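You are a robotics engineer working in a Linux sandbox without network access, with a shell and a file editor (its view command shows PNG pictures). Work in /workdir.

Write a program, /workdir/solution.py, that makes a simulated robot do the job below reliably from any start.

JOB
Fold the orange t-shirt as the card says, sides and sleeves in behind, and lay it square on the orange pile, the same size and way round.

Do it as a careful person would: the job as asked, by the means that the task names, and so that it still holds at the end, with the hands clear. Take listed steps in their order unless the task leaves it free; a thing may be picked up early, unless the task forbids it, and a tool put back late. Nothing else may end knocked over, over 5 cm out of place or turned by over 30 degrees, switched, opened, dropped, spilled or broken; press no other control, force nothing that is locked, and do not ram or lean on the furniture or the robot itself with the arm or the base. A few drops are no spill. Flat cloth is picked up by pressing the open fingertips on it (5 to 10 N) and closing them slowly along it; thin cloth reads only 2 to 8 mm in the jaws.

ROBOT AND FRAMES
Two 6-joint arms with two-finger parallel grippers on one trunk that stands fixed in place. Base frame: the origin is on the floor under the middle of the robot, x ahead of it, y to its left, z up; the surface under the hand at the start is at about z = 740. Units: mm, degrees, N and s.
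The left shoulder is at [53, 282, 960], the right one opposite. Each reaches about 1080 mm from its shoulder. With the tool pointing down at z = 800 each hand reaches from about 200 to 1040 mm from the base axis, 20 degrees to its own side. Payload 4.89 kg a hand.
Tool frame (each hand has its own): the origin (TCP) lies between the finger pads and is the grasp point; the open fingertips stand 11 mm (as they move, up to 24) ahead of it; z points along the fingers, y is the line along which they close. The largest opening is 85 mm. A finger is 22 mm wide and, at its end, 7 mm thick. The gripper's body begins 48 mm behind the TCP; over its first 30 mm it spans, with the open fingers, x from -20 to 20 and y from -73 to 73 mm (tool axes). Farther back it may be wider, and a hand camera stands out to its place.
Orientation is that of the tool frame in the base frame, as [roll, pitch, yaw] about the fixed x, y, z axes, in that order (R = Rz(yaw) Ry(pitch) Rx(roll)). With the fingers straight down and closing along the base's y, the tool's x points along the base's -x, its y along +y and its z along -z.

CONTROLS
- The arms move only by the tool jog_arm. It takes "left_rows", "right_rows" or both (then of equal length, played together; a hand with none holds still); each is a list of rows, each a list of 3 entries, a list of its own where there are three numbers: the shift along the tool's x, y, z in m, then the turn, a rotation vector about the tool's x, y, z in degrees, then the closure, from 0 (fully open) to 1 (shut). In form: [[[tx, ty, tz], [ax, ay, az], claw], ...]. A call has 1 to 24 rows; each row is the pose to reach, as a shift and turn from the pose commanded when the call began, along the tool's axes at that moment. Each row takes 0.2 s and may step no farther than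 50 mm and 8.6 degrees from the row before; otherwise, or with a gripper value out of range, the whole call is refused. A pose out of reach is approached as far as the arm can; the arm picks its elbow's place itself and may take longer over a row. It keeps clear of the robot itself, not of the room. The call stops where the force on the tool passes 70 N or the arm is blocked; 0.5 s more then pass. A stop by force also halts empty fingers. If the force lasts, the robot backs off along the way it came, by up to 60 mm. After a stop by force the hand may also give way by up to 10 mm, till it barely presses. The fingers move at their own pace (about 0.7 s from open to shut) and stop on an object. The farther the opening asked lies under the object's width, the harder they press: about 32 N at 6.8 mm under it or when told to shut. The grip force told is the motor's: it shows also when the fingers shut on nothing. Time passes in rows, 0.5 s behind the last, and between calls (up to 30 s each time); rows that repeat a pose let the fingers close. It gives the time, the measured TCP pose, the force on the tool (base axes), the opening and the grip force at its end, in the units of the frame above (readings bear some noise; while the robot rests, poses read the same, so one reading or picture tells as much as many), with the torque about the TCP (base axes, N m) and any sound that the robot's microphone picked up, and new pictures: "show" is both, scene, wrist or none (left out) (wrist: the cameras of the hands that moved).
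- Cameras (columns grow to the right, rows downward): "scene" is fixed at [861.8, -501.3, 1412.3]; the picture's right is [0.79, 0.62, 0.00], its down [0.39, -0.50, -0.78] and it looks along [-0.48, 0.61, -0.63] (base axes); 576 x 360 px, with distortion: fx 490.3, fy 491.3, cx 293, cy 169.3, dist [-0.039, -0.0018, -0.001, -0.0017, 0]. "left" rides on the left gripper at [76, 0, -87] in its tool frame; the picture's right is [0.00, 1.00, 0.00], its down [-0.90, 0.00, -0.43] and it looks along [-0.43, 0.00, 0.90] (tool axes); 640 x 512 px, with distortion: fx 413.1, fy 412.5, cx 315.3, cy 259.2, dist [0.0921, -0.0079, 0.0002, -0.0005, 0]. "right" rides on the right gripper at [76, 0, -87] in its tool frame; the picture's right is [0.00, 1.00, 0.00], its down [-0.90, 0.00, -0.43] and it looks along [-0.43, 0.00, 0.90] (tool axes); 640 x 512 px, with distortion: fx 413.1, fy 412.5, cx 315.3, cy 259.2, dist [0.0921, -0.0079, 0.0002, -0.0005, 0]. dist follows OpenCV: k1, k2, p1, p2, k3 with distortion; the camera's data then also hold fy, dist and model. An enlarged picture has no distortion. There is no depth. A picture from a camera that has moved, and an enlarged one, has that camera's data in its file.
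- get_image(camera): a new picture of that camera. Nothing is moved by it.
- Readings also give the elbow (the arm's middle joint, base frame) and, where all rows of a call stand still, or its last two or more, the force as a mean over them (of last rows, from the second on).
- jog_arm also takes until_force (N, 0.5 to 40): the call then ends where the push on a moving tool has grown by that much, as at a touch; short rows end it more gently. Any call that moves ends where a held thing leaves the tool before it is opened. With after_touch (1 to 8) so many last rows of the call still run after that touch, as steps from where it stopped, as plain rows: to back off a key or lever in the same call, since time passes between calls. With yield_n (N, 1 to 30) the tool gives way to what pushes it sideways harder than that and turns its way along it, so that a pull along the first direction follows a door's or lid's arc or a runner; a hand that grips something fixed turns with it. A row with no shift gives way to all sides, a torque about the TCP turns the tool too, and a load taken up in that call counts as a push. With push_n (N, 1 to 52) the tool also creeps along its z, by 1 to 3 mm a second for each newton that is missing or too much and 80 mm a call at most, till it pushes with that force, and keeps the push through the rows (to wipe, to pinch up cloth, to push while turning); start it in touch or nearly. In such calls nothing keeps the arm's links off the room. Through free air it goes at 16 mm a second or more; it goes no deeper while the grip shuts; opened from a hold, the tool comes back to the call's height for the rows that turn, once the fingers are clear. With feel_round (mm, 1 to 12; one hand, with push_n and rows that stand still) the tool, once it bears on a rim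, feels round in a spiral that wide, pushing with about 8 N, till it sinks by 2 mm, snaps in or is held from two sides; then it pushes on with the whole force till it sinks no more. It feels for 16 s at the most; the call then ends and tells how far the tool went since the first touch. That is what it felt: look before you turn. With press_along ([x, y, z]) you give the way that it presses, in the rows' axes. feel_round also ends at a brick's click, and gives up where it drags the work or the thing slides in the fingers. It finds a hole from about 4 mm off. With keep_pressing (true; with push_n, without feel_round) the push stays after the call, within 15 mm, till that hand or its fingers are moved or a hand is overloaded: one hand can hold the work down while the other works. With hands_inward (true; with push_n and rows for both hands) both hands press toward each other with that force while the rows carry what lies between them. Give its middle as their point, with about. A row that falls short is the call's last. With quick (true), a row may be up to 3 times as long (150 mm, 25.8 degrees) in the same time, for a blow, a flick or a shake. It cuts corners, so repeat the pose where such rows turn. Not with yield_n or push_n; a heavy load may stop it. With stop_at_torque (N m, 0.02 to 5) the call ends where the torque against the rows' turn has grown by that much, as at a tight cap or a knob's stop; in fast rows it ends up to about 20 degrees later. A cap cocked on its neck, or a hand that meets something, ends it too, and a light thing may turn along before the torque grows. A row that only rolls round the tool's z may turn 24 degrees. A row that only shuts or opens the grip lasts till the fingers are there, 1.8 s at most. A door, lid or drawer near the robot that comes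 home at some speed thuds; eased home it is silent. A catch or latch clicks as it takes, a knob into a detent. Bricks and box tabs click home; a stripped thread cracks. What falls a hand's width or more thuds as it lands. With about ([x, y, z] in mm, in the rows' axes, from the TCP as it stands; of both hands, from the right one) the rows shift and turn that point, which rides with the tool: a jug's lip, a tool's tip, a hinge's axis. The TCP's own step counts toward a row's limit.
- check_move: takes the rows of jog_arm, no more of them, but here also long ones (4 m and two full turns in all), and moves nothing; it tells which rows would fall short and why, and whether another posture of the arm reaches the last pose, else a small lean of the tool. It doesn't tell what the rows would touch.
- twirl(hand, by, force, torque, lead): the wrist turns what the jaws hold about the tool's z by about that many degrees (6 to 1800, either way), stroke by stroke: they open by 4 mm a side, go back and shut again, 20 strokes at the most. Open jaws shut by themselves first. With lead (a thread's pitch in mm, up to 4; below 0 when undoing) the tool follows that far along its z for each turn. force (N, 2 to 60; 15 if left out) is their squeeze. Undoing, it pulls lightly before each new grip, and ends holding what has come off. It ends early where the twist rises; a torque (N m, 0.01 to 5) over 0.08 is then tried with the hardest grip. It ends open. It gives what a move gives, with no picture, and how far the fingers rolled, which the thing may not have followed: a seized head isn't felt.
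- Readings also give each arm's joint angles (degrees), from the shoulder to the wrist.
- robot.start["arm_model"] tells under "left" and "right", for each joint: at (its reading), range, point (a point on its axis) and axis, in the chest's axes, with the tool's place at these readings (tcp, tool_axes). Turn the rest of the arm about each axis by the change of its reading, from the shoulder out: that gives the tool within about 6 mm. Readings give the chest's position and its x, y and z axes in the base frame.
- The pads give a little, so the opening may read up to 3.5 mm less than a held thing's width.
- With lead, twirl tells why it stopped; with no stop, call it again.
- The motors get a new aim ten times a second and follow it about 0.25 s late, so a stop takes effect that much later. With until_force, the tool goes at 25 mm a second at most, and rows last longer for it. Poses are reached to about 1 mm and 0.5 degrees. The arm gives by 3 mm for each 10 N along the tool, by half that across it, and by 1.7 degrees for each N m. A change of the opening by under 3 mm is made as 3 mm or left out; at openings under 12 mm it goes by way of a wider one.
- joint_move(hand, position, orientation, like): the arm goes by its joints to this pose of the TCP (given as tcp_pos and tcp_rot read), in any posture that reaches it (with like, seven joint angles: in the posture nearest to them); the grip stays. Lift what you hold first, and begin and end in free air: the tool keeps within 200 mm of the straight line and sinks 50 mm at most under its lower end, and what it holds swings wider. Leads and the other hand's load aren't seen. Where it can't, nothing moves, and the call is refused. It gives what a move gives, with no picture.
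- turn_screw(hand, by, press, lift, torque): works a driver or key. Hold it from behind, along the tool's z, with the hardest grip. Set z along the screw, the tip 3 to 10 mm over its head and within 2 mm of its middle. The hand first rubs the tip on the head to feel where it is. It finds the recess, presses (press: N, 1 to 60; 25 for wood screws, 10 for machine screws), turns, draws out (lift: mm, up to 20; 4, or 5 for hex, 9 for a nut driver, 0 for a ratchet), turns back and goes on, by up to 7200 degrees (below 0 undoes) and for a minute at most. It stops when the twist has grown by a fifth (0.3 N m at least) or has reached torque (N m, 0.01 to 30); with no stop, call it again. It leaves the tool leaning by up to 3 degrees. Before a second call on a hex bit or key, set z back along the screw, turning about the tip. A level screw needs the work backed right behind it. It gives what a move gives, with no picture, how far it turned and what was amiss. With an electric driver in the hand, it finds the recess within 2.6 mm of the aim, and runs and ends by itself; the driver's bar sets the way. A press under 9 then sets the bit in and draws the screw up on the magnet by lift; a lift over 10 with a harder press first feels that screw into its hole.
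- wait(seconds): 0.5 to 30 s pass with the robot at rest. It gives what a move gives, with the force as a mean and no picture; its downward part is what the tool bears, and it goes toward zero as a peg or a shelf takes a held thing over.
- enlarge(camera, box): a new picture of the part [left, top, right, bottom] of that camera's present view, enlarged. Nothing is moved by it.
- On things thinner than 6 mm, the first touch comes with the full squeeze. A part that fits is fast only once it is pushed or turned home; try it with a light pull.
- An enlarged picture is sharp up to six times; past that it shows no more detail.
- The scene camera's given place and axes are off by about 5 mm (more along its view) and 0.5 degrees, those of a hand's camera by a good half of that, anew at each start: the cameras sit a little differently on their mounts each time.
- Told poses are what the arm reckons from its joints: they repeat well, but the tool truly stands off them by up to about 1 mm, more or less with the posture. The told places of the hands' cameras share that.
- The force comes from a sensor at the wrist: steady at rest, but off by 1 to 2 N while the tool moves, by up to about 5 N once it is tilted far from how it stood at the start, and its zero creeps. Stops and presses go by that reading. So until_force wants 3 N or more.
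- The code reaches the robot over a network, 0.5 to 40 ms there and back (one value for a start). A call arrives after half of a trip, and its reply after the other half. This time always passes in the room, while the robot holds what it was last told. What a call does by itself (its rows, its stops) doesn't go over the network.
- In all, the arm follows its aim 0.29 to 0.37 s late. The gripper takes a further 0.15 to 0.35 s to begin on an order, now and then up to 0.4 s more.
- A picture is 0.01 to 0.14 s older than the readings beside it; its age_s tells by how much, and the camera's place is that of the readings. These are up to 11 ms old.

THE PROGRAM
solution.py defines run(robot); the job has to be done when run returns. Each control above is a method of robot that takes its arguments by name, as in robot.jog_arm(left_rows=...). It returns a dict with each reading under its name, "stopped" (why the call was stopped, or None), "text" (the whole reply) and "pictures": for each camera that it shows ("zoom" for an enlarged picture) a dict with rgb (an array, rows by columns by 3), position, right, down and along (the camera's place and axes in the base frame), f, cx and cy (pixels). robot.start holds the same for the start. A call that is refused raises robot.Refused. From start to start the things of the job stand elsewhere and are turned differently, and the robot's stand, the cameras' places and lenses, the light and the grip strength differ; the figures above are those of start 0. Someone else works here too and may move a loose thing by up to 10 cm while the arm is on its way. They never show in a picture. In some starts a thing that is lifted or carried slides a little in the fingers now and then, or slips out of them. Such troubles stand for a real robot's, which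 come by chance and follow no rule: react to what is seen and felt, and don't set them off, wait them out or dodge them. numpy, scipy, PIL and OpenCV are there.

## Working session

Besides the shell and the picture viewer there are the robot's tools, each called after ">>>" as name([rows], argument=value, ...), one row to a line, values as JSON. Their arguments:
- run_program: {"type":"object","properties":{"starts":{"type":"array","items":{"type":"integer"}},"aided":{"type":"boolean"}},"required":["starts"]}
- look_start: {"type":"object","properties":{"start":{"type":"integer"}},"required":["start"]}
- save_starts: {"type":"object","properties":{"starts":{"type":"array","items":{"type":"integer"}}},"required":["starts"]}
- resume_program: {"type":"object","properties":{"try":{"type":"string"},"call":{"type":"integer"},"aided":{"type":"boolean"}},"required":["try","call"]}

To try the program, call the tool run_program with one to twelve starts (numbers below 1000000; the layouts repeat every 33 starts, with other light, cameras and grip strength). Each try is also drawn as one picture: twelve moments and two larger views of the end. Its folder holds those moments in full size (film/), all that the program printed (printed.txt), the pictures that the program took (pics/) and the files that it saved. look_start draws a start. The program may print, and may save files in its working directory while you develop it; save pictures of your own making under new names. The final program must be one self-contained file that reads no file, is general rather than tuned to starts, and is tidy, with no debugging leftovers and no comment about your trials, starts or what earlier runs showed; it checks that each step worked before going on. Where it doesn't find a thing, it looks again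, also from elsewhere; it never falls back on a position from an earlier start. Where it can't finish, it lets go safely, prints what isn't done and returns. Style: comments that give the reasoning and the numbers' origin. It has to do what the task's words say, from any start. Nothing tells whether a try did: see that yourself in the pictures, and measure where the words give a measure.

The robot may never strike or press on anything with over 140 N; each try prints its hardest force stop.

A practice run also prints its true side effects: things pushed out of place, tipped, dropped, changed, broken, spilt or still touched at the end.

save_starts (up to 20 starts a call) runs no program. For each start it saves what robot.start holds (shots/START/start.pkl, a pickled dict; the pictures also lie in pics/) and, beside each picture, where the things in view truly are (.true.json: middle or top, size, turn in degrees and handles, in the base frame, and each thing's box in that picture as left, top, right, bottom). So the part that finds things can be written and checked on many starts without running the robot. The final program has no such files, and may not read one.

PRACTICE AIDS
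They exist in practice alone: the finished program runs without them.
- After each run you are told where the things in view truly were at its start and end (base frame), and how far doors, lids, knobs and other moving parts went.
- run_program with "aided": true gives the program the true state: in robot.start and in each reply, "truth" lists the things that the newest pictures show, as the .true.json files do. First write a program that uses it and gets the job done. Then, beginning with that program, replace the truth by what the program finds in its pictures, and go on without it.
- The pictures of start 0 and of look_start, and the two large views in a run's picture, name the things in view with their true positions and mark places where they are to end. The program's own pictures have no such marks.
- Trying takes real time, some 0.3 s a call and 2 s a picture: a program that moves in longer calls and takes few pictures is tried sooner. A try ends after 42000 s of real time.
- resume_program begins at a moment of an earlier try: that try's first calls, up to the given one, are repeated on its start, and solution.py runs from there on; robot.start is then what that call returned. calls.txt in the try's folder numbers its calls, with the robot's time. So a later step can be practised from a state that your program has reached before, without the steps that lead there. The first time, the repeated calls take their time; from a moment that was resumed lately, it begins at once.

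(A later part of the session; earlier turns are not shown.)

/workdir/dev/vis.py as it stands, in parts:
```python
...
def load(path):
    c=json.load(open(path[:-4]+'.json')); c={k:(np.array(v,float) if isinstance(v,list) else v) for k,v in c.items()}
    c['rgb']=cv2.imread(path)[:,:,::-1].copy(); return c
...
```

View /workdir/dev/v.png

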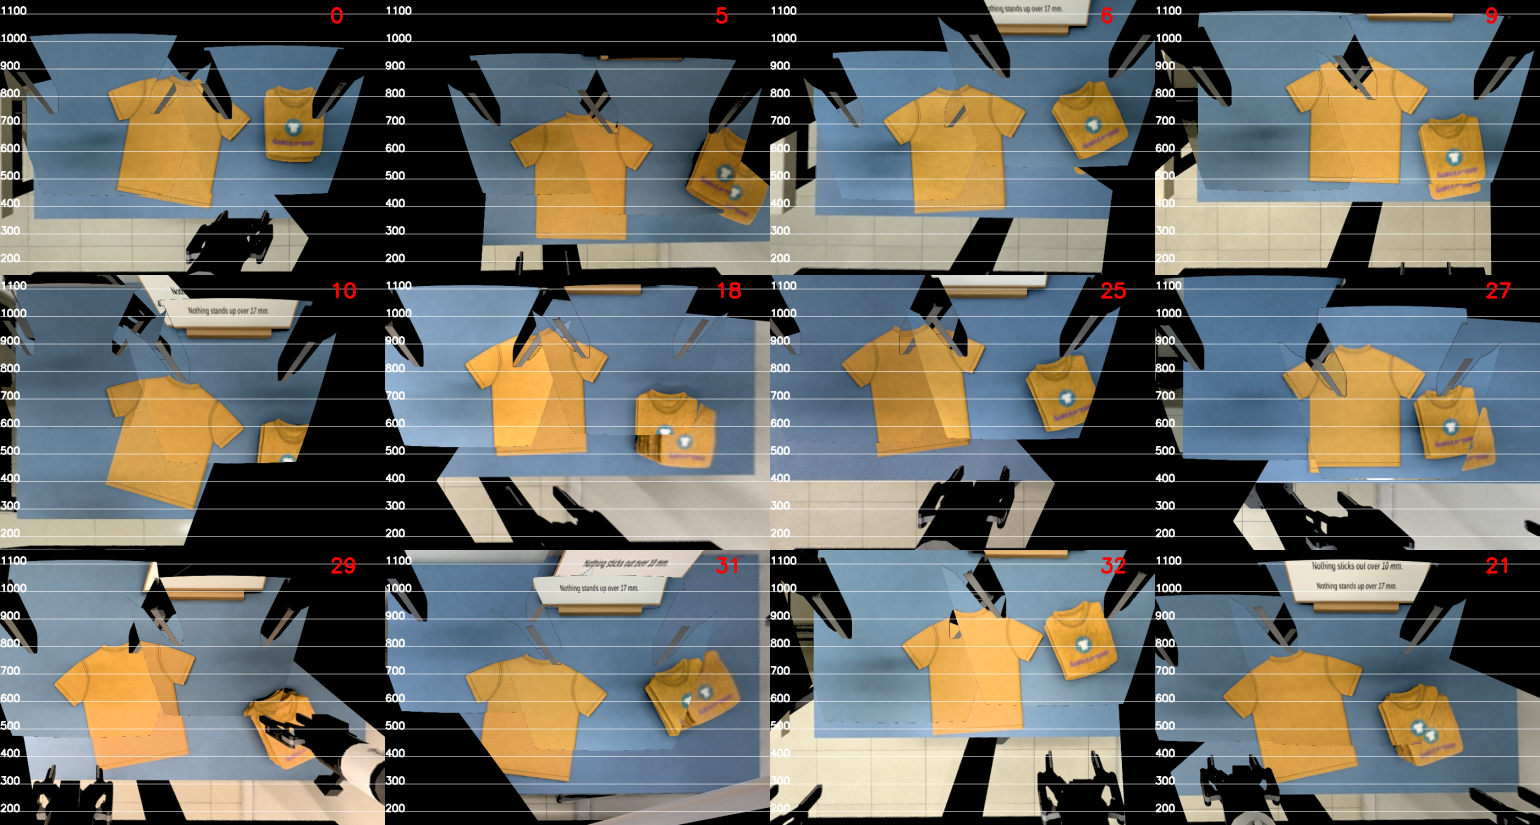

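```bash
cd /workdir; cat > dev/base.py <<'E'
import numpy as np, cv2
from scipy.spatial.transform import Rotation as Rot

HANDS = ('left', 'right')
Z = np.array([0.0, 0.0, 1.0])
TABLE = 740.0

def unit(v): return np.asarray(v, float) / np.linalg.norm(v)
def heading(a): return np.array([np.cos(np.radians(a)), np.sin(np.radians(a)), 0.0])
def angle(v): return np.degrees(np.arctan2(v[1], v[0]))
def turn(axis, deg): return Rot.from_rotvec(np.radians(deg) * unit(axis)).as_matrix()
def down(yaw=0.0, tilt=0.0):
    return turn(Z, yaw) @ np.diag([-1.0, 1.0, -1.0]) @ turn([0, 1, 0], tilt)
def leaning(R, toward, deg):
    return turn(np.cross(Z, toward), deg) @ R
def tip_ahead(w):
    return 24.0 - 57.0 * (1 - np.sqrt(1 - ((w / 2 - 5) / 57.0) ** 2))
def at_tip(tip, R, w):
    return (np.asarray(tip, float) - R[:, 2] * tip_ahead(w), R, w)

class Arms:
    def __init__(s, robot):
        s.robot = robot; s.last = robot.start; s.cmd = {}
        s.w = {h: (0.0 if robot.start[h + '_grasp_force'] > 10 else min(85.0, robot.start[h + '_opening'])) for h in HANDS}
        for h in HANDS: s.sync(h)
    def pose(s, h):
        return np.array(s.last[h + '_tcp_pos'], float), Rot.from_euler('xyz', s.last[h + '_tcp_rot'], degrees=True).as_matrix()
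    def sync(s, h):
        p, R = s.pose(h); f = np.array(s.last[h + '_wrist_force'])
        if f[2] > 3.5: p = p - 0.3 * f[2] * Z
        s.cmd[h] = (p, R)
    def now(s, h): return (*s.cmd[h], s.w[h])
    def rows(s, h, part):
        p0, R0 = s.cmd[h]
        return [[(R0.T @ (p - p0) / 1000).tolist(), Rot.from_matrix(R0.T @ R).as_rotvec(degrees=True).tolist(), float(np.clip(1 - w / 85.0, 0, 1))] for p, R, w in part]
    def play(s, paths, show=None, **kw):
        n = max(len(p) for p in paths.values())
        for i in range(0, n, 24):
            args = {}
            for h, path in paths.items():
                part = [path[min(k, len(path) - 1)] for k in range(i, min(n, i + 24))]
                args[h + '_rows'] = s.rows(h, part); s.w[h] = part[-1][2]
            if show and i + 24 >= n: args['show'] = show
            s.last = s.robot.jog_arm(**args, **kw)
            for h in paths: s.sync(h)
            for l in s.last['text'].split('\n'):
                if 'short' in l or 'reach' in l or 'sound' in l or 'clear' in l: print('   !!', l)
            if s.last['stopped']:
                print('   STOP', s.last['stopped']); break
        return s.last
    def route(s, ways, step=45.0):
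        paths = {h: [] for h in ways}; at = {h: s.now(h) for h in ways}
        for k in range(max(map(len, ways.values()))):
            to = {h: w[min(k, len(w) - 1)] for h, w in ways.items()}
            rv = {h: Rot.from_matrix(at[h][1].T @ to[h][1]).as_rotvec() for h in ways}
            st = step[min(k, len(step) - 1)] if isinstance(step, (list, tuple)) else step
            n = max(1, int(np.ceil(max(max(np.linalg.norm(to[h][0] - at[h][0]) / st, np.degrees(np.linalg.norm(rv[h])) / 7.8) for h in ways))))
            for h in ways:
                paths[h] += [(at[h][0] + (to[h][0] - at[h][0]) * i / n, at[h][1] @ Rot.from_rotvec(rv[h] * i / n).as_matrix(), to[h][2]) for i in range(1, n + 1)]
            at = to
        return paths
    def go(s, ways, step=45.0, **kw):
        return s.play(s.route(ways, step), **kw)

def brief(A, tag=''):
    r = A.last
    print(tag, 't', r['time_s'], *[f"{h[0]}: {r[h+'_tcp_pos']} F {r[h+'_wrist_force']} w {r[h+'_opening']} g {r[h+'_grasp_force']}" for h in HANDS])

def shirt_truth(r):
    T = r.get('truth') or []
    T = T['things'] if isinstance(T, dict) else T
    return next((t for t in T if t['name'] == 'orange t-shirt'), None)

class Frame:
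    def __init__(s, o, yaw):
        s.o = np.array([o[0], o[1], TABLE]); s.yaw = yaw; s.U = heading(yaw); s.V = heading(yaw + 90)
    def __call__(s, u, v, z=0.0): return s.o + u * s.U + v * s.V + z * Z
    def uv(s, p): d = np.asarray(p, float) - s.o; return np.round([d @ s.U, d @ s.V, d[2]], 0).astype(int).tolist()
    def tell(s, r):
        t = shirt_truth(r)
        if t: print('     own', [s.uv(c) for c in t['own_corners']], 'neck', s.uv(t['neck']), 'corners', [s.uv(c) for c in t['corners']], 'top', t['top_z'], 'open', t['lies_open'])

def pinch(A, grips, w0=26.0, force=7, show=None):
    """grips: hand -> (point where the inner finger's face comes down, outward direction, R)"""
    ways = {}
    for h, (g, out, R) in grips.items():
        c = g + out * w0 / 2
        ways[h] = [at_tip(c + 90 * Z, R, w0), at_tip(c + 20 * Z, R, w0), at_tip(c + 3 * Z, R, w0)]
    A.go(ways, step=[45, 35, 9]); brief(A, 'hover')
    paths = {}
    for h, (g, out, R) in grips.items():
        p = A.cmd[h][0]
        paths[h] = [(p, R, w0)] * 4 + [(p - out * (w0 - w) / 2, R, w) for w in np.linspace(w0, 2, 7)[1:]] + [(p - out * (w0 - 2) / 2, R, 0)] * 3
    A.play(paths, push_n=force, show=show); brief(A, 'shut')

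def look(A, F, u, h='left', H=470, other=None):
    R = down(F.yaw, 20)
    ways = {h: [(F(u, 0, H) - R @ np.array([76, 0, -87.]), R, 85)]}
    o = 'right' if h == 'left' else 'left'
    ways[o] = [(np.array([560, -330 if o == 'right' else 380, 1020.]), down(), 85)]
    ways = {k: [(A.cmd[k][0] * [1, 1, 0] + max(A.cmd[k][0][2], 860) * Z, A.cmd[k][1], A.w[k])] + w for k, w in ways.items()}
    A.go(ways)
    r = A.robot.get_image(camera=h); F.tell(r)

def side_fold(A, F, s, half=93.0, lean=30.0, bite=12.0, top=10.0, show=None):
    sl, hm = ('left', 'right') if s > 0 else ('right', 'left')
    n = np.array([-0.53, 0.85])
    cuff = np.array([293, 233.]) - n * bite
    pts = {sl: (cuff, angle(n) - 90), hm: (np.array([22, 166.5 - bite]), 0.0)}
    grips = {h: (F(q[0], s * q[1], 3), heading(F.yaw + s * (90 + a)), down(F.yaw + s * a)) for h, (q, a) in pts.items()}
    pinch(A, grips, show=show); F.tell(A.last)
    paths = {}
    for h, (q, a) in pts.items():
        r = q[1] - half; paths[h] = []
        for t in np.linspace(0, 1, 17)[1:]:
            th = np.pi * t
            R = down(F.yaw + s * a * (1 - 2 * t))
            R = leaning(R, -heading(F.yaw + s * (90 - a)), lean * np.clip(1.6 * t - 0.4, 0, 1))
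            paths[h].append(at_tip(F(q[0], s * (half + r * np.cos(th) + 4 * t), 3 + (top - 3) * t + 0.75 * r * np.sin(th)), R, 0))
    A.play(paths, show=show); brief(A, 'over'); F.tell(A.last)
    ways = {}
    for h, (q, a) in pts.items():
        p, R, _ = A.now(h); d = -heading(F.yaw + s * (90 - a))
        ways[h] = [(p + 2 * Z, R, 16), (p + 3 * Z + d, R, 16), (p + 4 * Z + 2 * d, R, 16), (p + 6 * Z + 26 * d, R, 16), (p + 60 * Z + 45 * d, R, 16)]
    A.go(ways, step=[9, 9, 9, 9, 30], show=show); brief(A, 'free'); F.tell(A.last)
E
cat dev/base.py > solution.py; cat >> solution.py <<'E'

def run(robot):
    A = Arms(robot)
    F = Frame([430.5, 61], angle([426.5, -79]))
    side_fold(A, F, 1, show='wrist')
    look(A, F, 250)
    side_fold(A, F, -1, show='wrist')
    look(A, F, 250)
E
```

```text
(no output)
```

>>> run_program(starts=[0], aided=true)

```text
start 0: the program crashed; ended at 15 s after 8 calls; force stops 0; side effects: none; picture: runs/006_start0/film.png
truly, at the start (base frame, mm): orange t-shirt middle [658.0, 19.0, 742.0], its own corners (two of the hem, then the upper outer ends) [[400.0, -103.0, 742.0], [461.0, 225.0, 742.0], [817.0, 246.0, 743.0], [725.0, -250.0, 743.0]], the middle of its top edge [857.0, -18.0, 742.0], 100% lying open; folded orange t-shirt middle [675.0, -403.0, 792.0], turned -92.0 degrees; folded orange t-shirt middle [681.0, -399.0, 771.0], turned -91.0 degrees; folded orange t-shirt middle [675.0, -407.0, 750.0], turned -94.0 degrees
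truly, at the end (base frame, mm): orange t-shirt middle [650.0, -7.0, 745.0], its own corners (two of the hem, then the upper outer ends) [[399.0, -98.0, 742.0], [447.0, 155.0, 746.0], [735.0, -44.0, 769.0], [724.0, -248.0, 743.0]], the middle of its top edge [856.0, -15.0, 742.0], 81% lying open

     own [[-2, -162, 2], [-1, 94, 6], [322, -45, 30], [345, -250, 2]] neck [432, 3, 2] corners [[448, 57, 2], [1, 111, 5], [-2, -162, 2], [345, -250, 2]] top 783.0 open 0.81
   !! left hand out of reach, approached as far as the arm can: row 7 (row 7: the arm would meet the other arm; short by 28.0 mm and 0.0 degrees)
free t 13.2 l: [693.5, -52.8, 777.2] F [-1.6, 0.2, -0.2] w 15.5 g 0.0 r: [449.4, 43.5, 803.3] F [0.2, 0.2, -0.5] w 16.0 g 0.1
     own [[-2, -162, 2], [-1, 95, 6], [319, -48, 29], [345, -250, 3]] neck [432, 3, 2] corners [[448, 56, 2], [1, 113, 14], [-2, -162, 2], [345, -250, 3]] top 781.0 open 0.81
   !! left hand out of reach, approached as far as the arm can: row 1 (row 1: the arm would meet the other arm; short by 12.0 mm and 0.0 degrees)
     own [[-2, -162, 2], [-1, 95, 6], [319, -48, 29], [345, -250, 3]] neck [432, 3, 2] corners [[448, 56, 2], [1, 113, 14], [-2, -162, 2], [345, -250, 3]] top 781.0 open 0.81
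   !! left hand out of reach, approached as far as the arm can: row 1 (row 1: the arm would meet the other arm; short by 25.0 mm and 4.0 degrees)
   !! right hand out of reach, approached as far as the arm can: row 1 (row 1: the arm would meet the other arm; short by 34.0 mm and 4.0 degrees)
   STOP stopped in row 1 (left hand): the arm was blocked (arm near the other arm); the commanded pose is now the measured one
hover t 14.7 l: [693.7, -52.5, 807.0] F [-1.2, 0.0, 0.1] w 25.6 g 0.0 r: [449.4, 43.6, 831.3] F [0.4, -0.8, 0.3] w 26.0 g 0.0
Traceback (most recent call last):
  File "solution.py", line 132, in run
    side_fold(A, F, -1, show='wrist')
    ~~~~~~~~~^^^^^^^^^^^^^^^^^^^^^^^^
  File "solution.py", line 111, in side_fold
    pinch(A, grips, show=show); F.tell(A.last)
    ~~~~~^^^^^^^^^^^^^^^^^^^^^
  File "solution.py", line 94, in pinch
    A.play(paths, push_n=force, show=show); brief(A, 'shut')
    ~~~~~~^^^^^^^^^^^^^^^^^^^^^^^^^^^^^^^^
  File "solution.py", line 44, in play
    s.last = s.robot.jog_arm(**args, **kw)
             ~~~~~~~~~~~~~~~^^^^^^^^^^^^^^
Refused: row 1 steps farther than a row can; nothing moved
```

```bash
cd /workdir; python3 dev/vis.py last left,right 4; cat $(ls -d runs/* | tail -1)/printed.txt
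```

```text
/workdir/runs/006_start0 7
hover t 4.1 l: [760.8, 237.5, 769.2] F [0.1, -0.3, 0.6] w 25.6 g 0.1 r: [482.6, 222.2, 769.5] F [-0.8, 0.5, 0.9] w 26.5 g 0.1
shut t 7.3 l: [765.5, 227.3, 766.5] F [-0.9, 1.4, 6.9] w 2.1 g 21.0 r: [481.1, 211.3, 765.4] F [0.1, 2.6, 6.5] w 0.0 g 25.9
     own [[-2, -162, 2], [1, 167, 2], [340, 252, 2], [345, -250, 3]] neck [433, 3, 2] corners [[340, 252, 2], [1, 167, 2], [-2, -162, 2], [345, -250, 3]] top 750.0 open 1.0
over t 11.1 l: [709.4, -35.9, 768.8] F [-1.4, 0.3, -0.1] w 1.7 g 20.4 r: [455.8, 78.9, 770.2] F [0.2, 0.0, 1.1] w 0.0 g 25.8
     own [[-2, -162, 2], [-1, 94, 6], [322, -45, 30], [345, -250, 2]] neck [432, 3, 2] corners [[448, 57, 2], [1, 111, 5], [-2, -162, 2], [345, -250, 2]] top 783.0 open 0.81
   !! left hand out of reach, approached as far as the arm can: row 7 (row 7: the arm would meet the other arm; short by 28.0 mm and 0.0 degrees)
free t 13.2 l: [693.5, -52.8, 777.2] F [-1.6, 0.2, -0.2] w 15.5 g 0.0 r: [449.4, 43.5, 803.3] F [0.2, 0.2, -0.5] w 16.0 g 0.1
     own [[-2, -162, 2], [-1, 95, 6], [319, -48, 29], [345, -250, 3]] neck [432, 3, 2] corners [[448, 56, 2], [1, 113, 14], [-2, -162, 2], [345, -250, 3]] top 781.0 open 0.81
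   !! left hand out of reach, approached as far as the arm can: row 1 (row 1: the arm would meet the other arm; short by 12.0 mm and 0.0 degrees)
     own [[-2, -162, 2], [-1, 95, 6], [319, -48, 29], [345, -250, 3]] neck [432, 3, 2] corners [[448, 56, 2], [1, 113, 14], [-2, -162, 2], [345, -250, 3]] top 781.0 open 0.81
   !! left hand out of reach, approached as far as the arm can: row 1 (row 1: the arm would meet the other arm; short by 25.0 mm and 4.0 degrees)
   !! right hand out of reach, approached as far as the arm can: row 1 (row 1: the arm would meet the other arm; short by 34.0 mm and 4.0 degrees)
   STOP stopped in row 1 (left hand): the arm was blocked (arm near the other arm); the commanded pose is now the measured one
hover t 14.7 l: [693.7, -52.5, 807.0] F [-1.2, 0.0, 0.1] w 25.6 g 0.0 r: [449.4, 43.6, 831.3] F [0.4, -0.8, 0.3] w 26.0 g 0.0
Traceback (most recent call last):
  File "solution.py", line 132, in run
    side_fold(A, F, -1, show='wrist')
    ~~~~~~~~~^^^^^^^^^^^^^^^^^^^^^^^^
  File "solution.py", line 111, in side_fold
    pinch(A, grips, show=show); F.tell(A.last)
    ~~~~~^^^^^^^^^^^^^^^^^^^^^
  File "solution.py", line 94, in pinch
    A.play(paths, push_n=force, show=show); brief(A, 'shut')
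    ~~~~~~^^^^^^^^^^^^^^^^^^^^^^^^^^^^^^^^
  File "solution.py", line 44, in play
    s.last = s.robot.jog_arm(**args, **kw)
             ~~~~~~~~~~~~~~~^^^^^^^^^^^^^^
Refused: row 1 steps farther than a row can; nothing moved
```

View /workdir/dev/v.png

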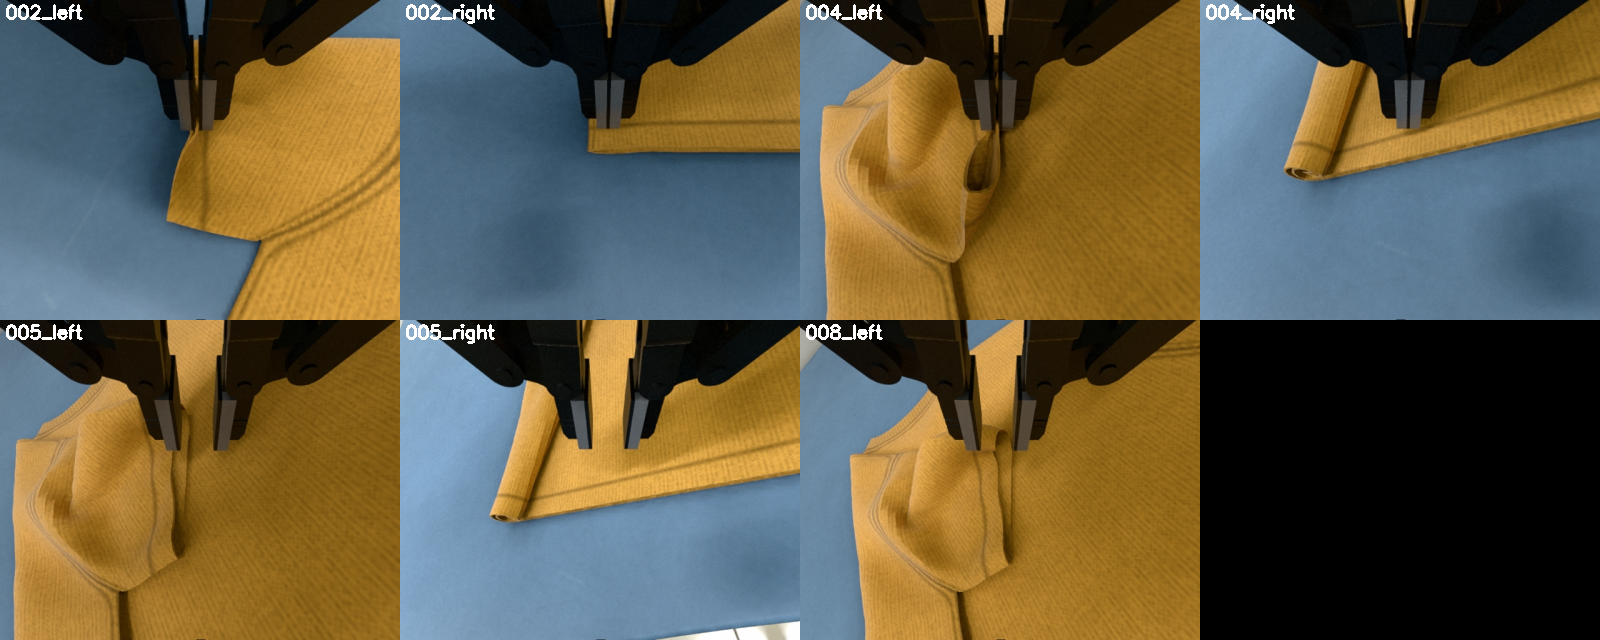

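```bash
cd /workdir; cat dev/base.py > solution.py; cat >> solution.py <<'E'

def pinch2(A, specs, force=7, n=6):
    """specs: hand -> (edge point, out, R0, bite, w0, lean)"""
    ways = {}; paths = {}; G = {}
    for h, (e, out, R0, bite, w0, lean) in specs.items():
        R = leaning(R0, out, lean); th = np.radians(lean)
        def mid(w, e=e, out=out, bite=bite, th=th):
            return e - out * bite + out * w / 2 * np.cos(th) + Z * (7 + w / 2) * np.sin(th)
        G[h] = (mid, R)
        ways[h] = [at_tip(mid(w0) + 25 * Z, R, w0), at_tip(mid(w0) + 5 * Z, R, w0)]
    A.go(ways, step=[45, 10])
    for h, (e, out, R0, bite, w0, lean) in specs.items():
        mid, R = G[h]; p = A.cmd[h][0]
        paths[h] = [(p, R, w0)] * 4 + [(p + mid(w) - mid(w0), R, w) for w in np.linspace(w0, 2, n + 1)[1:]] + [(p + mid(2) - mid(w0), R, 0)] * 3
    A.play(paths, push_n=force); brief(A, 'shut')

def run(robot):
    A = Arms(robot)
    F = Frame([430.5, 61], angle([426.5, -79]))
    tests = [  # u, (bite, w0, lean) left, right, force, n
        (25, (12, 26, 5), (12, 26, 10), 7, 6),
        (75, (18, 30, 0), (18, 30, 5), 7, 7),
        (125, (26, 20, 0), (32, 26, 0), 7, 6),
        (175, (12, 26, 0), (18, 30, 10), 10, 8),
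        (220, (8, 22, 6), (18, 30, 20), 7, 6),
        (50, (12, 26, 10), (12, 26, 5), 7, 6),
        (100, (18, 30, 5), (18, 30, 0), 7, 7),
    ]
    for u, l, r, force, n in tests:
        print('TEST', u, l, r, force, n)
        pinch2(A, {'left': (F(u, 166.5), F.V, down(F.yaw), *l), 'right': (F(u, -166.5), -F.V, down(F.yaw), *r)}, force, n)
        P = {h: A.now(h) for h in HANDS}
        A.go({h: [(P[h][0] + 18 * Z + (-6 if h == 'left' else 6) * F.V, P[h][1], 0)] for h in HANDS}, step=10, show='wrist'); brief(A, 'up'); F.tell(A.last)
        A.go({h: [(P[h][0] + 6 * Z, P[h][1], 0), (P[h][0] + 6 * Z, P[h][1], 26), (P[h][0] + 7 * Z + (2 if h == 'left' else -2) * F.V, P[h][1], 26), (P[h][0] + 7 * Z + (15 if h == 'left' else -15) * F.V, P[h][1], 26), (P[h][0] + 30 * Z + (15 if h == 'left' else -15) * F.V, P[h][1], 26)] for h in HANDS}, step=[12, 12, 1, 7, 25])
E
```

```text
(no output)
```

>>> run_program(starts=[0], aided=true)

```text
start 0: the program ran to its end; ended at 89 s after 28 calls; force stops 0; side effects: none; picture: runs/007_start0/film.png
truly, at the start (base frame, mm): orange t-shirt middle [658.0, 19.0, 742.0], its own corners (two of the hem, then the upper outer ends) [[400.0, -103.0, 742.0], [461.0, 225.0, 742.0], [817.0, 246.0, 743.0], [725.0, -250.0, 743.0]], the middle of its top edge [857.0, -18.0, 742.0], 100% lying open; folded orange t-shirt middle [675.0, -403.0, 792.0], turned -92.0 degrees; folded orange t-shirt middle [681.0, -399.0, 771.0], turned -91.0 degrees; folded orange t-shirt middle [675.0, -407.0, 750.0], turned -94.0 degrees
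truly, at the end (base frame, mm): orange t-shirt middle [652.0, 19.0, 742.0], its own corners (two of the hem, then the upper outer ends) [[412.0, -108.0, 742.0], [458.0, 218.0, 745.0], [808.0, 244.0, 741.0], [702.0, -241.0, 742.0]], the middle of its top edge [850.0, -20.0, 742.0], 100% lying open
], [9, -168, 13], [344, -254, 2]] top 769.0 open 1.0
TEST 125 (26, 20, 0) (32, 26, 0) 7 6
shut t 38.5 l: [579.3, 176.9, 767.1] F [-0.3, 0.6, 7.1] w 3.6 g 31.9 r: [528.6, -95.6, 765.9] F [-0.8, -2.2, 7.3] w 2.7 g 14.3
up t 39.6 l: [577.9, 170.9, 782.4] F [-0.2, 0.1, -0.3] w 3.6 g 31.7 r: [528.9, -89.2, 781.8] F [0.0, -0.5, -0.5] w 2.7 g 14.5
     own [[13, -165, 18], [1, 160, 6], [335, 248, 2], [333, -253, 3]] neck [427, -2, 2] corners [[335, 248, 2], [1, 160, 6], [13, -165, 18], [333, -253, 3]] top 771.0 open 0.99
TEST 175 (12, 26, 0) (18, 30, 10) 10 8
shut t 52.5 l: [631.6, 182.6, 766.0] F [-1.0, 2.4, 9.5] w 0.0 g 12.7 r: [574.7, -121.1, 765.1] F [-0.2, -3.9, 8.9] w 0.0 g 18.3
   STOP stopped in row 2 (right hand): the held thing left the tool; the commanded pose is now the measured one
up t 53.5 l: [629.7, 176.2, 779.9] F [-0.2, 0.4, -0.1] w 0.0 g 12.8 r: [576.1, -114.9, 779.2] F [0.2, 0.5, -0.7] w 0.0 g 18.2
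     own [[13, -170, 2], [-1, 160, 6], [336, 248, 1], [333, -253, 2]] neck [427, -2, 2] corners [[336, 248, 1], [-1, 160, 6], [13, -170, 2], [333, -253, 2]] top 759.0 open 1.0
TEST 220 (8, 22, 6) (18, 30, 20) 7 6
shut t 61.5 l: [676.8, 179.0, 765.3] F [-0.2, 1.8, 7.1] w 0.0 g 25.8 r: [619.2, -131.0, 764.4] F [-0.9, -1.3, 5.7] w 1.7 g 20.0
up t 62.6 l: [675.8, 173.0, 780.2] F [-0.2, -0.5, 1.1] w 0.0 g 26.0 r: [619.7, -125.3, 779.4] F [0.8, -0.1, -0.5] w 1.7 g 19.7
     own [[12, -170, 2], [-1, 160, 6], [338, 249, 1], [322, -248, 2]] neck [427, -3, 2] corners [[338, 249, 1], [-1, 160, 6], [12, -170, 2], [322, -248, 2]] top 759.0 open 1.0
TEST 50 (12, 26, 10) (12, 26, 5) 7 6
shut t 70.7 l: [508.6, 207.6, 764.8] F [-1.4, 0.9, 6.9] w 0.0 g 25.8 r: [452.0, -103.3, 765.7] F [-0.3, -2.0, 5.3] w 2.1 g 25.8
up t 71.7 l: [507.3, 201.1, 780.8] F [-0.2, -0.1, 0.4] w 0.0 g 25.7 r: [452.3, -97.4, 781.6] F [-0.3, -0.2, 0.6] w 2.1 g 25.6
     own [[17, -160, 18], [0, 152, 13], [338, 249, 1], [322, -248, 2]] neck [427, -3, 2] corners [[338, 249, 1], [0, 152, 13], [17, -160, 18], [322, -248, 2]] top 768.0 open 1.0
TEST 100 (18, 30, 5) (18, 30, 0) 7 7
shut t 84.4 l: [557.2, 191.4, 765.7] F [0.4, 0.0, 6.0] w 0.0 g 10.5 r: [502.7, -104.5, 765.8] F [0.1, -2.5, 8.0] w 1.7 g 0.3
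up t 86.0 l: [555.7, 185.5, 781.2] F [-0.5, 0.0, 0.7] w 0.0 g 10.2 r: [503.3, -98.1, 781.8] F [0.6, 0.4, -0.3] w 0.0 g 26.5
     own [[13, -170, 2], [-2, 159, 5], [338, 249, 1], [322, -248, 2]] neck [427, -3, 2] corners [[338, 249, 1], [-2, 159, 5], [13, -170, 2], [322, -248, 2]] top 754.0 open 1.0
```

```bash
cd /workdir; R=$(ls -d runs/* | tail -1); grep -E "TEST|shut|up|own|!!|STOP" $R/printed.txt | cut -c1-170; cat > dev/tips.py <<'E'
import cv2,numpy as np,glob,sys,os
run=sorted(glob.glob('/workdir/runs/*'))[-1]
fs=[f for f in sorted(glob.glob(run+'/pics/*.png')) if not os.path.basename(f).startswith('000') and 'scene' not in f]
o=[]
for f in fs:
    im=cv2.imread(f)[::-1,::-1][110:350,160:480].copy(); cv2.putText(im,os.path.basename(f)[:-4],(5,18),0,0.6,(255,255,255),2); o.append(im)
while len(o)%4: o.append(o[0]*0)
cv2.imwrite('/workdir/dev/v.png',np.vstack([np.hstack(o[i:i+4]) for i in range(0,len(o),4)]))
E
python3 dev/tips.py
```

```text
TEST 25 (12, 26, 5) (12, 26, 10) 7 6
shut t 10.7 l: [483.2, 211.1, 765.8] F [-0.5, 0.3, 4.0] w 0.8 g 15.4 r: [426.2, -99.2, 764.4] F [-2.6, -2.9, 11.6] w 2.1 g 0.6
up t 12.3 l: [482.6, 205.4, 782.0] F [-0.5, 0.0, 0.1] w 0.8 g 15.2 r: [426.5, -93.6, 781.0] F [-0.2, -0.2, 0.1] w 0.0 g 25.7
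     own [[0, -164, 2], [1, 152, 20], [346, 252, 2], [345, -252, 3]] neck [434, 0, 2] corners [[346, 252, 2], [1, 152, 20], [0, -164, 2], [345, -252, 3]] top 760.0 open 1
TEST 75 (18, 30, 0) (18, 30, 5) 7 7
shut t 25.0 l: [531.5, 194.6, 766.1] F [-0.9, 0.1, 5.1] w 0.0 g 13.8 r: [477.0, -101.7, 765.4] F [-1.4, -1.8, 6.5] w 2.3 g 31.4
up t 26.1 l: [530.5, 188.5, 781.4] F [-1.0, 0.1, 0.1] w 0.0 g 14.3 r: [477.7, -95.8, 781.4] F [-0.3, 0.0, -0.4] w 2.3 g 31.9
     own [[9, -168, 13], [-2, 158, 5], [341, 250, 3], [344, -254, 2]] neck [431, -1, 2] corners [[341, 250, 3], [-2, 158, 5], [9, -168, 13], [344, -254, 2]] top 769.0 ope
TEST 125 (26, 20, 0) (32, 26, 0) 7 6
shut t 38.5 l: [579.3, 176.9, 767.1] F [-0.3, 0.6, 7.1] w 3.6 g 31.9 r: [528.6, -95.6, 765.9] F [-0.8, -2.2, 7.3] w 2.7 g 14.3
up t 39.6 l: [577.9, 170.9, 782.4] F [-0.2, 0.1, -0.3] w 3.6 g 31.7 r: [528.9, -89.2, 781.8] F [0.0, -0.5, -0.5] w 2.7 g 14.5
     own [[13, -165, 18], [1, 160, 6], [335, 248, 2], [333, -253, 3]] neck [427, -2, 2] corners [[335, 248, 2], [1, 160, 6], [13, -165, 18], [333, -253, 3]] top 771.0 ope
TEST 175 (12, 26, 0) (18, 30, 10) 10 8
shut t 52.5 l: [631.6, 182.6, 766.0] F [-1.0, 2.4, 9.5] w 0.0 g 12.7 r: [574.7, -121.1, 765.1] F [-0.2, -3.9, 8.9] w 0.0 g 18.3
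   STOP stopped in row 2 (right hand): the held thing left the tool; the commanded pose is now the measured one
up t 53.5 l: [629.7, 176.2, 779.9] F [-0.2, 0.4, -0.1] w 0.0 g 12.8 r: [576.1, -114.9, 779.2] F [0.2, 0.5, -0.7] w 0.0 g 18.2
     own [[13, -170, 2], [-1, 160, 6], [336, 248, 1], [333, -253, 2]] neck [427, -2, 2] corners [[336, 248, 1], [-1, 160, 6], [13, -170, 2], [333, -253, 2]] top 759.0 ope
TEST 220 (8, 22, 6) (18, 30, 20) 7 6
shut t 61.5 l: [676.8, 179.0, 765.3] F [-0.2, 1.8, 7.1] w 0.0 g 25.8 r: [619.2, -131.0, 764.4] F [-0.9, -1.3, 5.7] w 1.7 g 20.0
up t 62.6 l: [675.8, 173.0, 780.2] F [-0.2, -0.5, 1.1] w 0.0 g 26.0 r: [619.7, -125.3, 779.4] F [0.8, -0.1, -0.5] w 1.7 g 19.7
     own [[12, -170, 2], [-1, 160, 6], [338, 249, 1], [322, -248, 2]] neck [427, -3, 2] corners [[338, 249, 1], [-1, 160, 6], [12, -170, 2], [322, -248, 2]] top 759.0 ope
TEST 50 (12, 26, 10) (12, 26, 5) 7 6
shut t 70.7 l: [508.6, 207.6, 764.8] F [-1.4, 0.9, 6.9] w 0.0 g 25.8 r: [452.0, -103.3, 765.7] F [-0.3, -2.0, 5.3] w 2.1 g 25.8
up t 71.7 l: [507.3, 201.1, 780.8] F [-0.2, -0.1, 0.4] w 0.0 g 25.7 r: [452.3, -97.4, 781.6] F [-0.3, -0.2, 0.6] w 2.1 g 25.6
     own [[17, -160, 18], [0, 152, 13], [338, 249, 1], [322, -248, 2]] neck [427, -3, 2] corners [[338, 249, 1], [0, 152, 13], [17, -160, 18], [322, -248, 2]] top 768.0 o
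TEST 100 (18, 30, 5) (18, 30, 0) 7 7
shut t 84.4 l: [557.2, 191.4, 765.7] F [0.4, 0.0, 6.0] w 0.0 g 10.5 r: [502.7, -104.5, 765.8] F [0.1, -2.5, 8.0] w 1.7 g 0.3
up t 86.0 l: [555.7, 185.5, 781.2] F [-0.5, 0.0, 0.7] w 0.0 g 10.2 r: [503.3, -98.1, 781.8] F [0.6, 0.4, -0.3] w 0.0 g 26.5
     own [[13, -170, 2], [-2, 159, 5], [338, 249, 1], [322, -248, 2]] neck [427, -3, 2] corners [[338, 249, 1], [-2, 159, 5], [13, -170, 2], [322, -248, 2]] top 754.0 ope
```

View /workdir/dev/v.png

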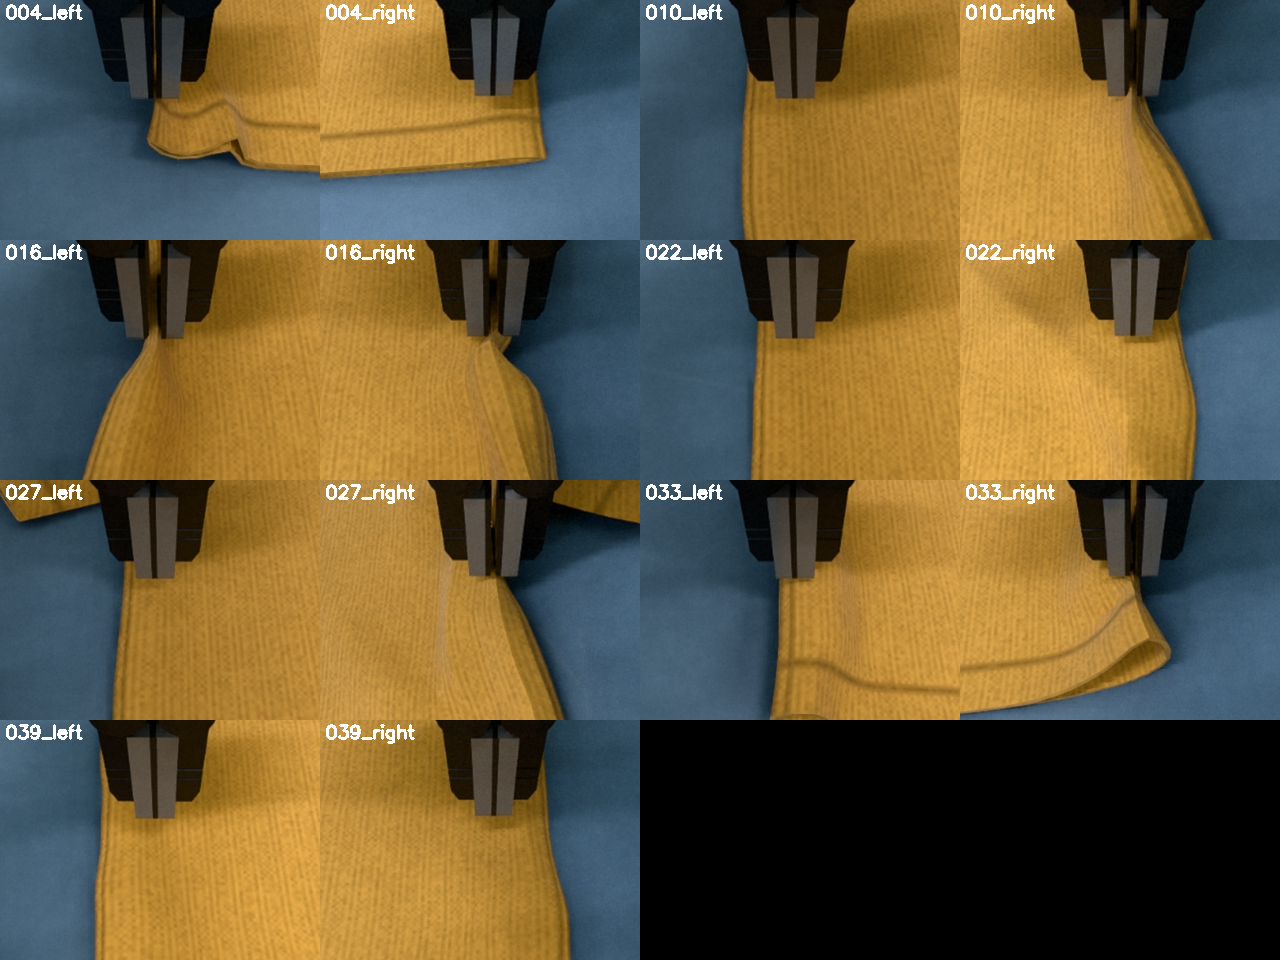

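```bash
cd /workdir; python3 - <<'E'
import json,numpy as np
L=[]
for s in range(33):
    t=json.load(open(f'shots/{s}/pics/000_scene.true.json'))['things']
    c=np.array(t[0]['own_corners']);h=(c[0]+c[1])/2;n=np.array(t[0]['neck'])
    L.append([round(h[0],1),round(h[1],1),round(float(np.degrees(np.arctan2(n[1]-h[1],n[0]-h[0]))),1),t[1]['centre'][0],t[1]['centre'][1],t[1]['yaw']+90])
open('dev/layouts.py','w').write('LAYOUTS = '+json.dumps(L)+'\n')
E
cat dev/base.py dev/layouts.py > solution.py; cat >> solution.py <<'E'

def side_plan(F, s, swap, ls, lh, us, uh, half=93.0):
    sl, hm = ('left', 'right') if (s > 0) != swap else ('right', 'left')
    out = {}
    for h, q, l, ul in ((sl, (335, 223), ls, us), (hm, (18, 135), lh, -uh)):
        r = q[1] - half; R0 = down(F.yaw)
        P = [at_tip(F(q[0], s * (q[1] + 12), 100), R0, 24), at_tip(F(q[0], s * (q[1] + 12), 2), R0, 24)]
        for t in np.linspace(0, 1, 7)[1:]:
            R = leaning(leaning(R0, F.U, ul * min(1, 2 * t)), -s * F.V, l * np.clip(1.6 * t - 0.4, 0, 1))
            P.append(at_tip(F(q[0], s * (half + r * np.cos(np.pi * t)), 3 + 8 * t + 0.8 * r * np.sin(np.pi * t)), R, 0))
        P.append((P[-1][0] - s * 35 * F.V + 5 * Z, R, 24)); P.append((P[-1][0] + 60 * Z, R, 24))
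        out[h] = P
    return out

def hem_plan(F, l0, l1, spread, v=70):
    out = {}
    for h, s in (('left', 1), ('right', -1)):
        R0 = down(F.yaw - s * 90)
        P = [at_tip(F(20, s * v, 100), leaning(R0, s * F.V, spread), 24), at_tip(F(20, s * v, 5), leaning(R0, s * F.V, spread), 24)]
        for t in np.linspace(0, 1, 7)[1:]:
            R = leaning(leaning(R0, s * F.V, spread), F.U, l1 * np.clip(1.6 * t - 0.4, 0, 1))
            P.append(at_tip(F(214 - 182 * np.cos(np.pi * t), s * v, 5 + 15 * t + 0.7 * 182 * np.sin(np.pi * t)), R, 0))
        P.append((P[-1][0] + 35 * F.U + 5 * Z, R, 24)); P.append((P[-1][0] + 60 * Z, R, 24))
        out[h] = P
    return out

def run(robot):
    import json, re
    A = Arms(robot); log = []
    def chk(P):
        r = robot.check_move(**{h + '_rows': A.rows(h, P[h]) for h in HANDS})
        if len(log) in (0, 3): print({k: v for k, v in r.items() if k != 'pictures'})
        log.append(dict(P={h: [(p.tolist(), R.tolist(), w) for p, R, w in P[h]] for h in HANDS}, text=r['text']))
        t = r['text']
        m = re.search(r'row (\d+)', t)
        return '.' if not m else ('A' if 'other arm' in t else 'R') + m.group(1)
    for i, L in enumerate(LAYOUTS):
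        F = Frame(L[:2], L[2]); line = f'{i:2d} {L[:3]} '
        for s in (1, -1):
            line += ' | ' + ' '.join(f"{chk(side_plan(F, s, *c)):3s}" for c in [(False, 0, 0, 0, 0), (False, 25, 25, 0, 0), (False, 0, 25, 0, 0), (False, 0, 25, 0, 20), (False, 20, 35, 10, 25), (True, 20, 0, 0, 0)])
        line += ' | ' + ' '.join(f"{chk(hem_plan(F, *c)):3s}" for c in [(0, 0, 0), (0, 0, 8), (0, 0, 15), (0, 20, 15)])
        print(line)
    json.dump(log, open('checks.json', 'w'))
E
```

```text
(no output)
```

>>> run_program(starts=[0])

```text
start 0: the program ran to its end; ended at 5 s after 528 calls; force stops 0; side effects: none; picture: runs/008_start0/film.png
truly, at the start (base frame, mm): orange t-shirt middle [658.0, 19.0, 742.0], its own corners (two of the hem, then the upper outer ends) [[400.0, -103.0, 742.0], [461.0, 225.0, 742.0], [817.0, 246.0, 743.0], [725.0, -250.0, 743.0]], the middle of its top edge [857.0, -18.0, 742.0], 100% lying open; folded orange t-shirt middle [675.0, -403.0, 792.0], turned -92.0 degrees; folded orange t-shirt middle [681.0, -399.0, 771.0], turned -91.0 degrees; folded orange t-shirt middle [675.0, -407.0, 750.0], turned -94.0 degrees
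truly, at the end (base frame, mm): orange t-shirt middle [658.0, 19.0, 742.0], its own corners (two of the hem, then the upper outer ends) [[400.0, -103.0, 742.0], [461.0, 225.0, 742.0], [817.0, 246.0, 743.0], [725.0, -250.0, 743.0]], the middle of its top edge [857.0, -18.0, 742.0], 100% lying open; folded orange t-shirt middle [675.0, -403.0, 792.0], turned -92.0 degrees; folded orange t-shirt middle [681.0, -399.0, 771.0], turned -91.0 degrees; folded orange t-shirt middle [675.0, -407.0, 750.0], turned -94.0 degrees
   | .   .   .   .   .   R1  | .   .   .   .  
 7 [400.0, 43.5, -19.0]  | .   .   .   .   A9  R1  | .   .   .   .   .   .   | .   .   .   R8 
 8 [382.5, -22.0, 18.1]  | .   .   .   .   .   R1  | .   .   .   .   A10 .   | .   .   .   R8 
 9 [491.0, -74.5, -1.6]  | R7  R6  R7  R7  R5  R1  | .   R9  .   .   R7  R1  | R8  R9  R9  R7 
10 [339.0, 110.5, -16.4]  | .   .   .   .   .   R1  | .   .   .   .   .   .   | .   .   .   .  
11 [398.5, 93.0, 7.1]  | .   .   .   .   .   R1  | .   R7  .   .   R6  .   | R10 .   .   R8 
12 [412.0, -5.5, 9.7]  | .   .   .   .   R10 R1  | .   R10 .   .   R8  R1  | .   .   .   R8 
13 [321.5, 64.5, 2.2]  | .   .   .   .   .   R1  | .   .   .   .   R10 .   | .   .   .   .  
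14 [433.0, 98.0, -16.5]  | .   .   .   .   A10 R1  | .   R8  .   .   R7  .   | .   .   .   R8 
15 [356.0, 8.5, 8.5]  | .   .   .   .   .   R1  | .   .   .   .   R10 .   | .   .   .   .  
16 [415.5, -23.5, -5.7]  | .   R9  .   .   R7  R1  | .   .   .   .   .   R1  | .   .   .   R9 
17 [376.5, -41.5, -1.5]  | .   R10 .   .   R9  .   | .   .   .   .   .   R1  | .   .   .   .  
18 [498.5, 82.5, 2.3]  | .   R9  .   .   R7  R1  | R7  R6  R7  R7  R5  R1  | R7  R8  R9  R8 
19 [424.0, -111.5, 12.7]  | .   R7  .   .   R7  .   | .   .   .   .   .   R1  | .   .   .   R9 
20 [418.0, -68.5, 1.8]  | .   R7  .   .   R7  .   | .   .   .   .   .   R1  | .   .   .   R9 
21 [334.0, 84.0, 11.5]  | .   .   .   .   .   R1  | .   R9  .   .   R7  .   | .   .   .   R9 
22 [415.5, -46.5, -0.9]  | .   R8  .   .   R7  R1  | .   .   .   .   .   R1  | .   .   .   R9 
23 [437.0, 127.0, -18.4]  | .   .   .   .   A10 R1  | .   R7  .   .   R7  .   | .   .   .   R8 
24 [405.5, 76.5, 12.7]  | .   .   .   .   .   R1  | .   R7  .   .   R6  .   | R9  R10 .   R7 
25 [521.0, 83.0, 7.6]  | .   R9  .   .   R7  R1  | R5  R5  R5  R5  R4  R1  | R7  R7  R7  R8 
26 [391.0, -35.0, -3.4]  | .   R9  .   .   R8  .   | .   .   .   .   .   R1  | .   .   .   R9 
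27 [452.5, -73.5, 0.2]  | .   R7  .   .   R6  R1  | .   .   .   .   R9  R1  | R10 .   .   R8 
28 [427.5, 40.5, 5.7]  | .   .   .   .   .   R1  | .   R7  .   .   R6  R1  | .   .   .   R8 
29 [378.5, 135.5, 10.8]  | .   .   .   .   .   R1  | R9  R6  R9  R9  R6  .   | R9  R9  .   R7 
30 [381.0, 74.0, -3.8]  | .   .   .   .   .   R1  | .   R9  .   .   R8  .   | .   .   .   .  
31 [324.5, 146.0, -7.4]  | .   .   .   .   .   R1  | .   R9  .   R9  R8  .   | .   .   .   .  
32 [486.0, -104.5, 3.4]  | R7  R6  R7  R7  R5  R1  | .   .   .   .   A7  R1  | R9  R9  .   R7
```

```bash
cd /workdir; R=$(ls -d runs/* | tail -1); cut -c1-700 $R/printed.txt; ls $R
```

```text
{'stopped': None, 'text': 'every row is in reach', 'every row is in reach': ''}
{'stopped': None, 'text': 'every row is in reach', 'every row is in reach': ''}
 0 [430.5, 61.0, -10.5]  | .   .   .   .   A9  R1  | .   R9  .   .   R7  R1  | .   .   .   R8 
 1 [431.0, 15.5, -2.7]  | .   R10 .   .   R8  R1  | .   R9  .   .   R7  R1  | .   .   .   R9 
 2 [392.0, 19.5, 11.3]  | .   .   .   .   .   R1  | .   R9  .   .   R7  .   | .   .   .   R8 
 3 [413.5, 38.0, -15.2]  | .   .   .   .   A8  R1  | .   .   .   .   R10 R1  | .   .   .   R8 
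 4 [467.5, 84.5, 1.6]  | .   .   .   .   R9  R1  | R9  R6  R9  R9  R5  R1  | R9  R9  R10 R9 
 5 [289.0, -52.5, -2.2]  | .   .   .   .   .   .   | .   .   .   .   .   .   | .   .   .   .  
 6 [390.0, -38.5, 3.4]  | .   R10 .   .   R9  .   | .   .   .   .   .   R1  | .   .   .   .  
 7 [400.0, 43.5, -19.0]  | .   .   .   .   A9  R1  | .   .   .   .   .   .   | .   .   .   R8 
 8 [382.5, -22.0, 18.1]  | .   .   .   .   .   R1  | .   .   .   .   A10 .   | .   .   .   R8 
 9 [491.0, -74.5, -1.6]  | R7  R6  R7  R7  R5  R1  | .   R9  .   .   R7  R1  | R8  R9  R9  R7 
10 [339.0, 110.5, -16.4]  | .   .   .   .   .   R1  | .   .   .   .   .   .   | .   .   .   .  
11 [398.5, 93.0, 7.1]  | .   .   .   .   .   R1  | .   R7  .   .   R6  .   | R10 .   .   R8 
12 [412.0, -5.5, 9.7]  | .   .   .   .   R10 R1  | .   R10 .   .   R8  R1  | .   .   .   R8 
13 [321.5, 64.5, 2.2]  | .   .   .   .   .   R1  | .   .   .   .   R10 .   | .   .   .   .  
14 [433.0, 98.0, -16.5]  | .   .   .   .   A10 R1  | .   R8  .   .   R7  .   | .   .   .   R8 
15 [356.0, 8.5, 8.5]  | .   .   .   .   .   R1  | .   .   .   .   R10 .   | .   .   .   .  
16 [415.5, -23.5, -5.7]  | .   R9  .   .   R7  R1  | .   .   .   .   .   R1  | .   .   .   R9 
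17 [376.5, -41.5, -1.5]  | .   R10 .   .   R9  .   | .   .   .   .   .   R1  | .   .   .   .  
18 [498.5, 82.5, 2.3]  | .   R9  .   .   R7  R1  | R7  R6  R7  R7  R5  R1  | R7  R8  R9  R8 
19 [424.0, -111.5, 12.7]  | .   R7  .   .   R7  .   | .   .   .   .   .   R1  | .   .   .   R9 
20 [418.0, -68.5, 1.8]  | .   R7  .   .   R7  .   | .   .   .   .   .   R1  | .   .   .   R9 
21 [334.0, 84.0, 11.5]  | .   .   .   .   .   R1  | .   R9  .   .   R7  .   | .   .   .   R9 
22 [415.5, -46.5, -0.9]  | .   R8  .   .   R7  R1  | .   .   .   .   .   R1  | .   .   .   R9 
23 [437.0, 127.0, -18.4]  | .   .   .   .   A10 R1  | .   R7  .   .   R7  .   | .   .   .   R8 
24 [405.5, 76.5, 12.7]  | .   .   .   .   .   R1  | .   R7  .   .   R6  .   | R9  R10 .   R7 
25 [521.0, 83.0, 7.6]  | .   R9  .   .   R7  R1  | R5  R5  R5  R5  R4  R1  | R7  R7  R7  R8 
26 [391.0, -35.0, -3.4]  | .   R9  .   .   R8  .   | .   .   .   .   .   R1  | .   .   .   R9 
27 [452.5, -73.5, 0.2]  | .   R7  .   .   R6  R1  | .   .   .   .   R9  R1  | R10 .   .   R8 
28 [427.5, 40.5, 5.7]  | .   .   .   .   .   R1  | .   R7  .   .   R6  R1  | .   .   .   R8 
29 [378.5, 135.5, 10.8]  | .   .   .   .   .   R1  | R9  R6  R9  R9  R6  .   | R9  R9  .   R7 
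30 [381.0, 74.0, -3.8]  | .   .   .   .   .   R1  | .   R9  .   .   R8  .   | .   .   .   .  
31 [324.5, 146.0, -7.4]  | .   .   .   .   .   R1  | .   R9  .   R9  R8  .   | .   .   .   .  
32 [486.0, -104.5, 3.4]  | R7  R6  R7  R7  R5  R1  | .   .   .   .   A7  R1  | R9  R9  .   R7 
calls.txt
checks.json
film
film.png
pics
printed.txt
solution.py
```

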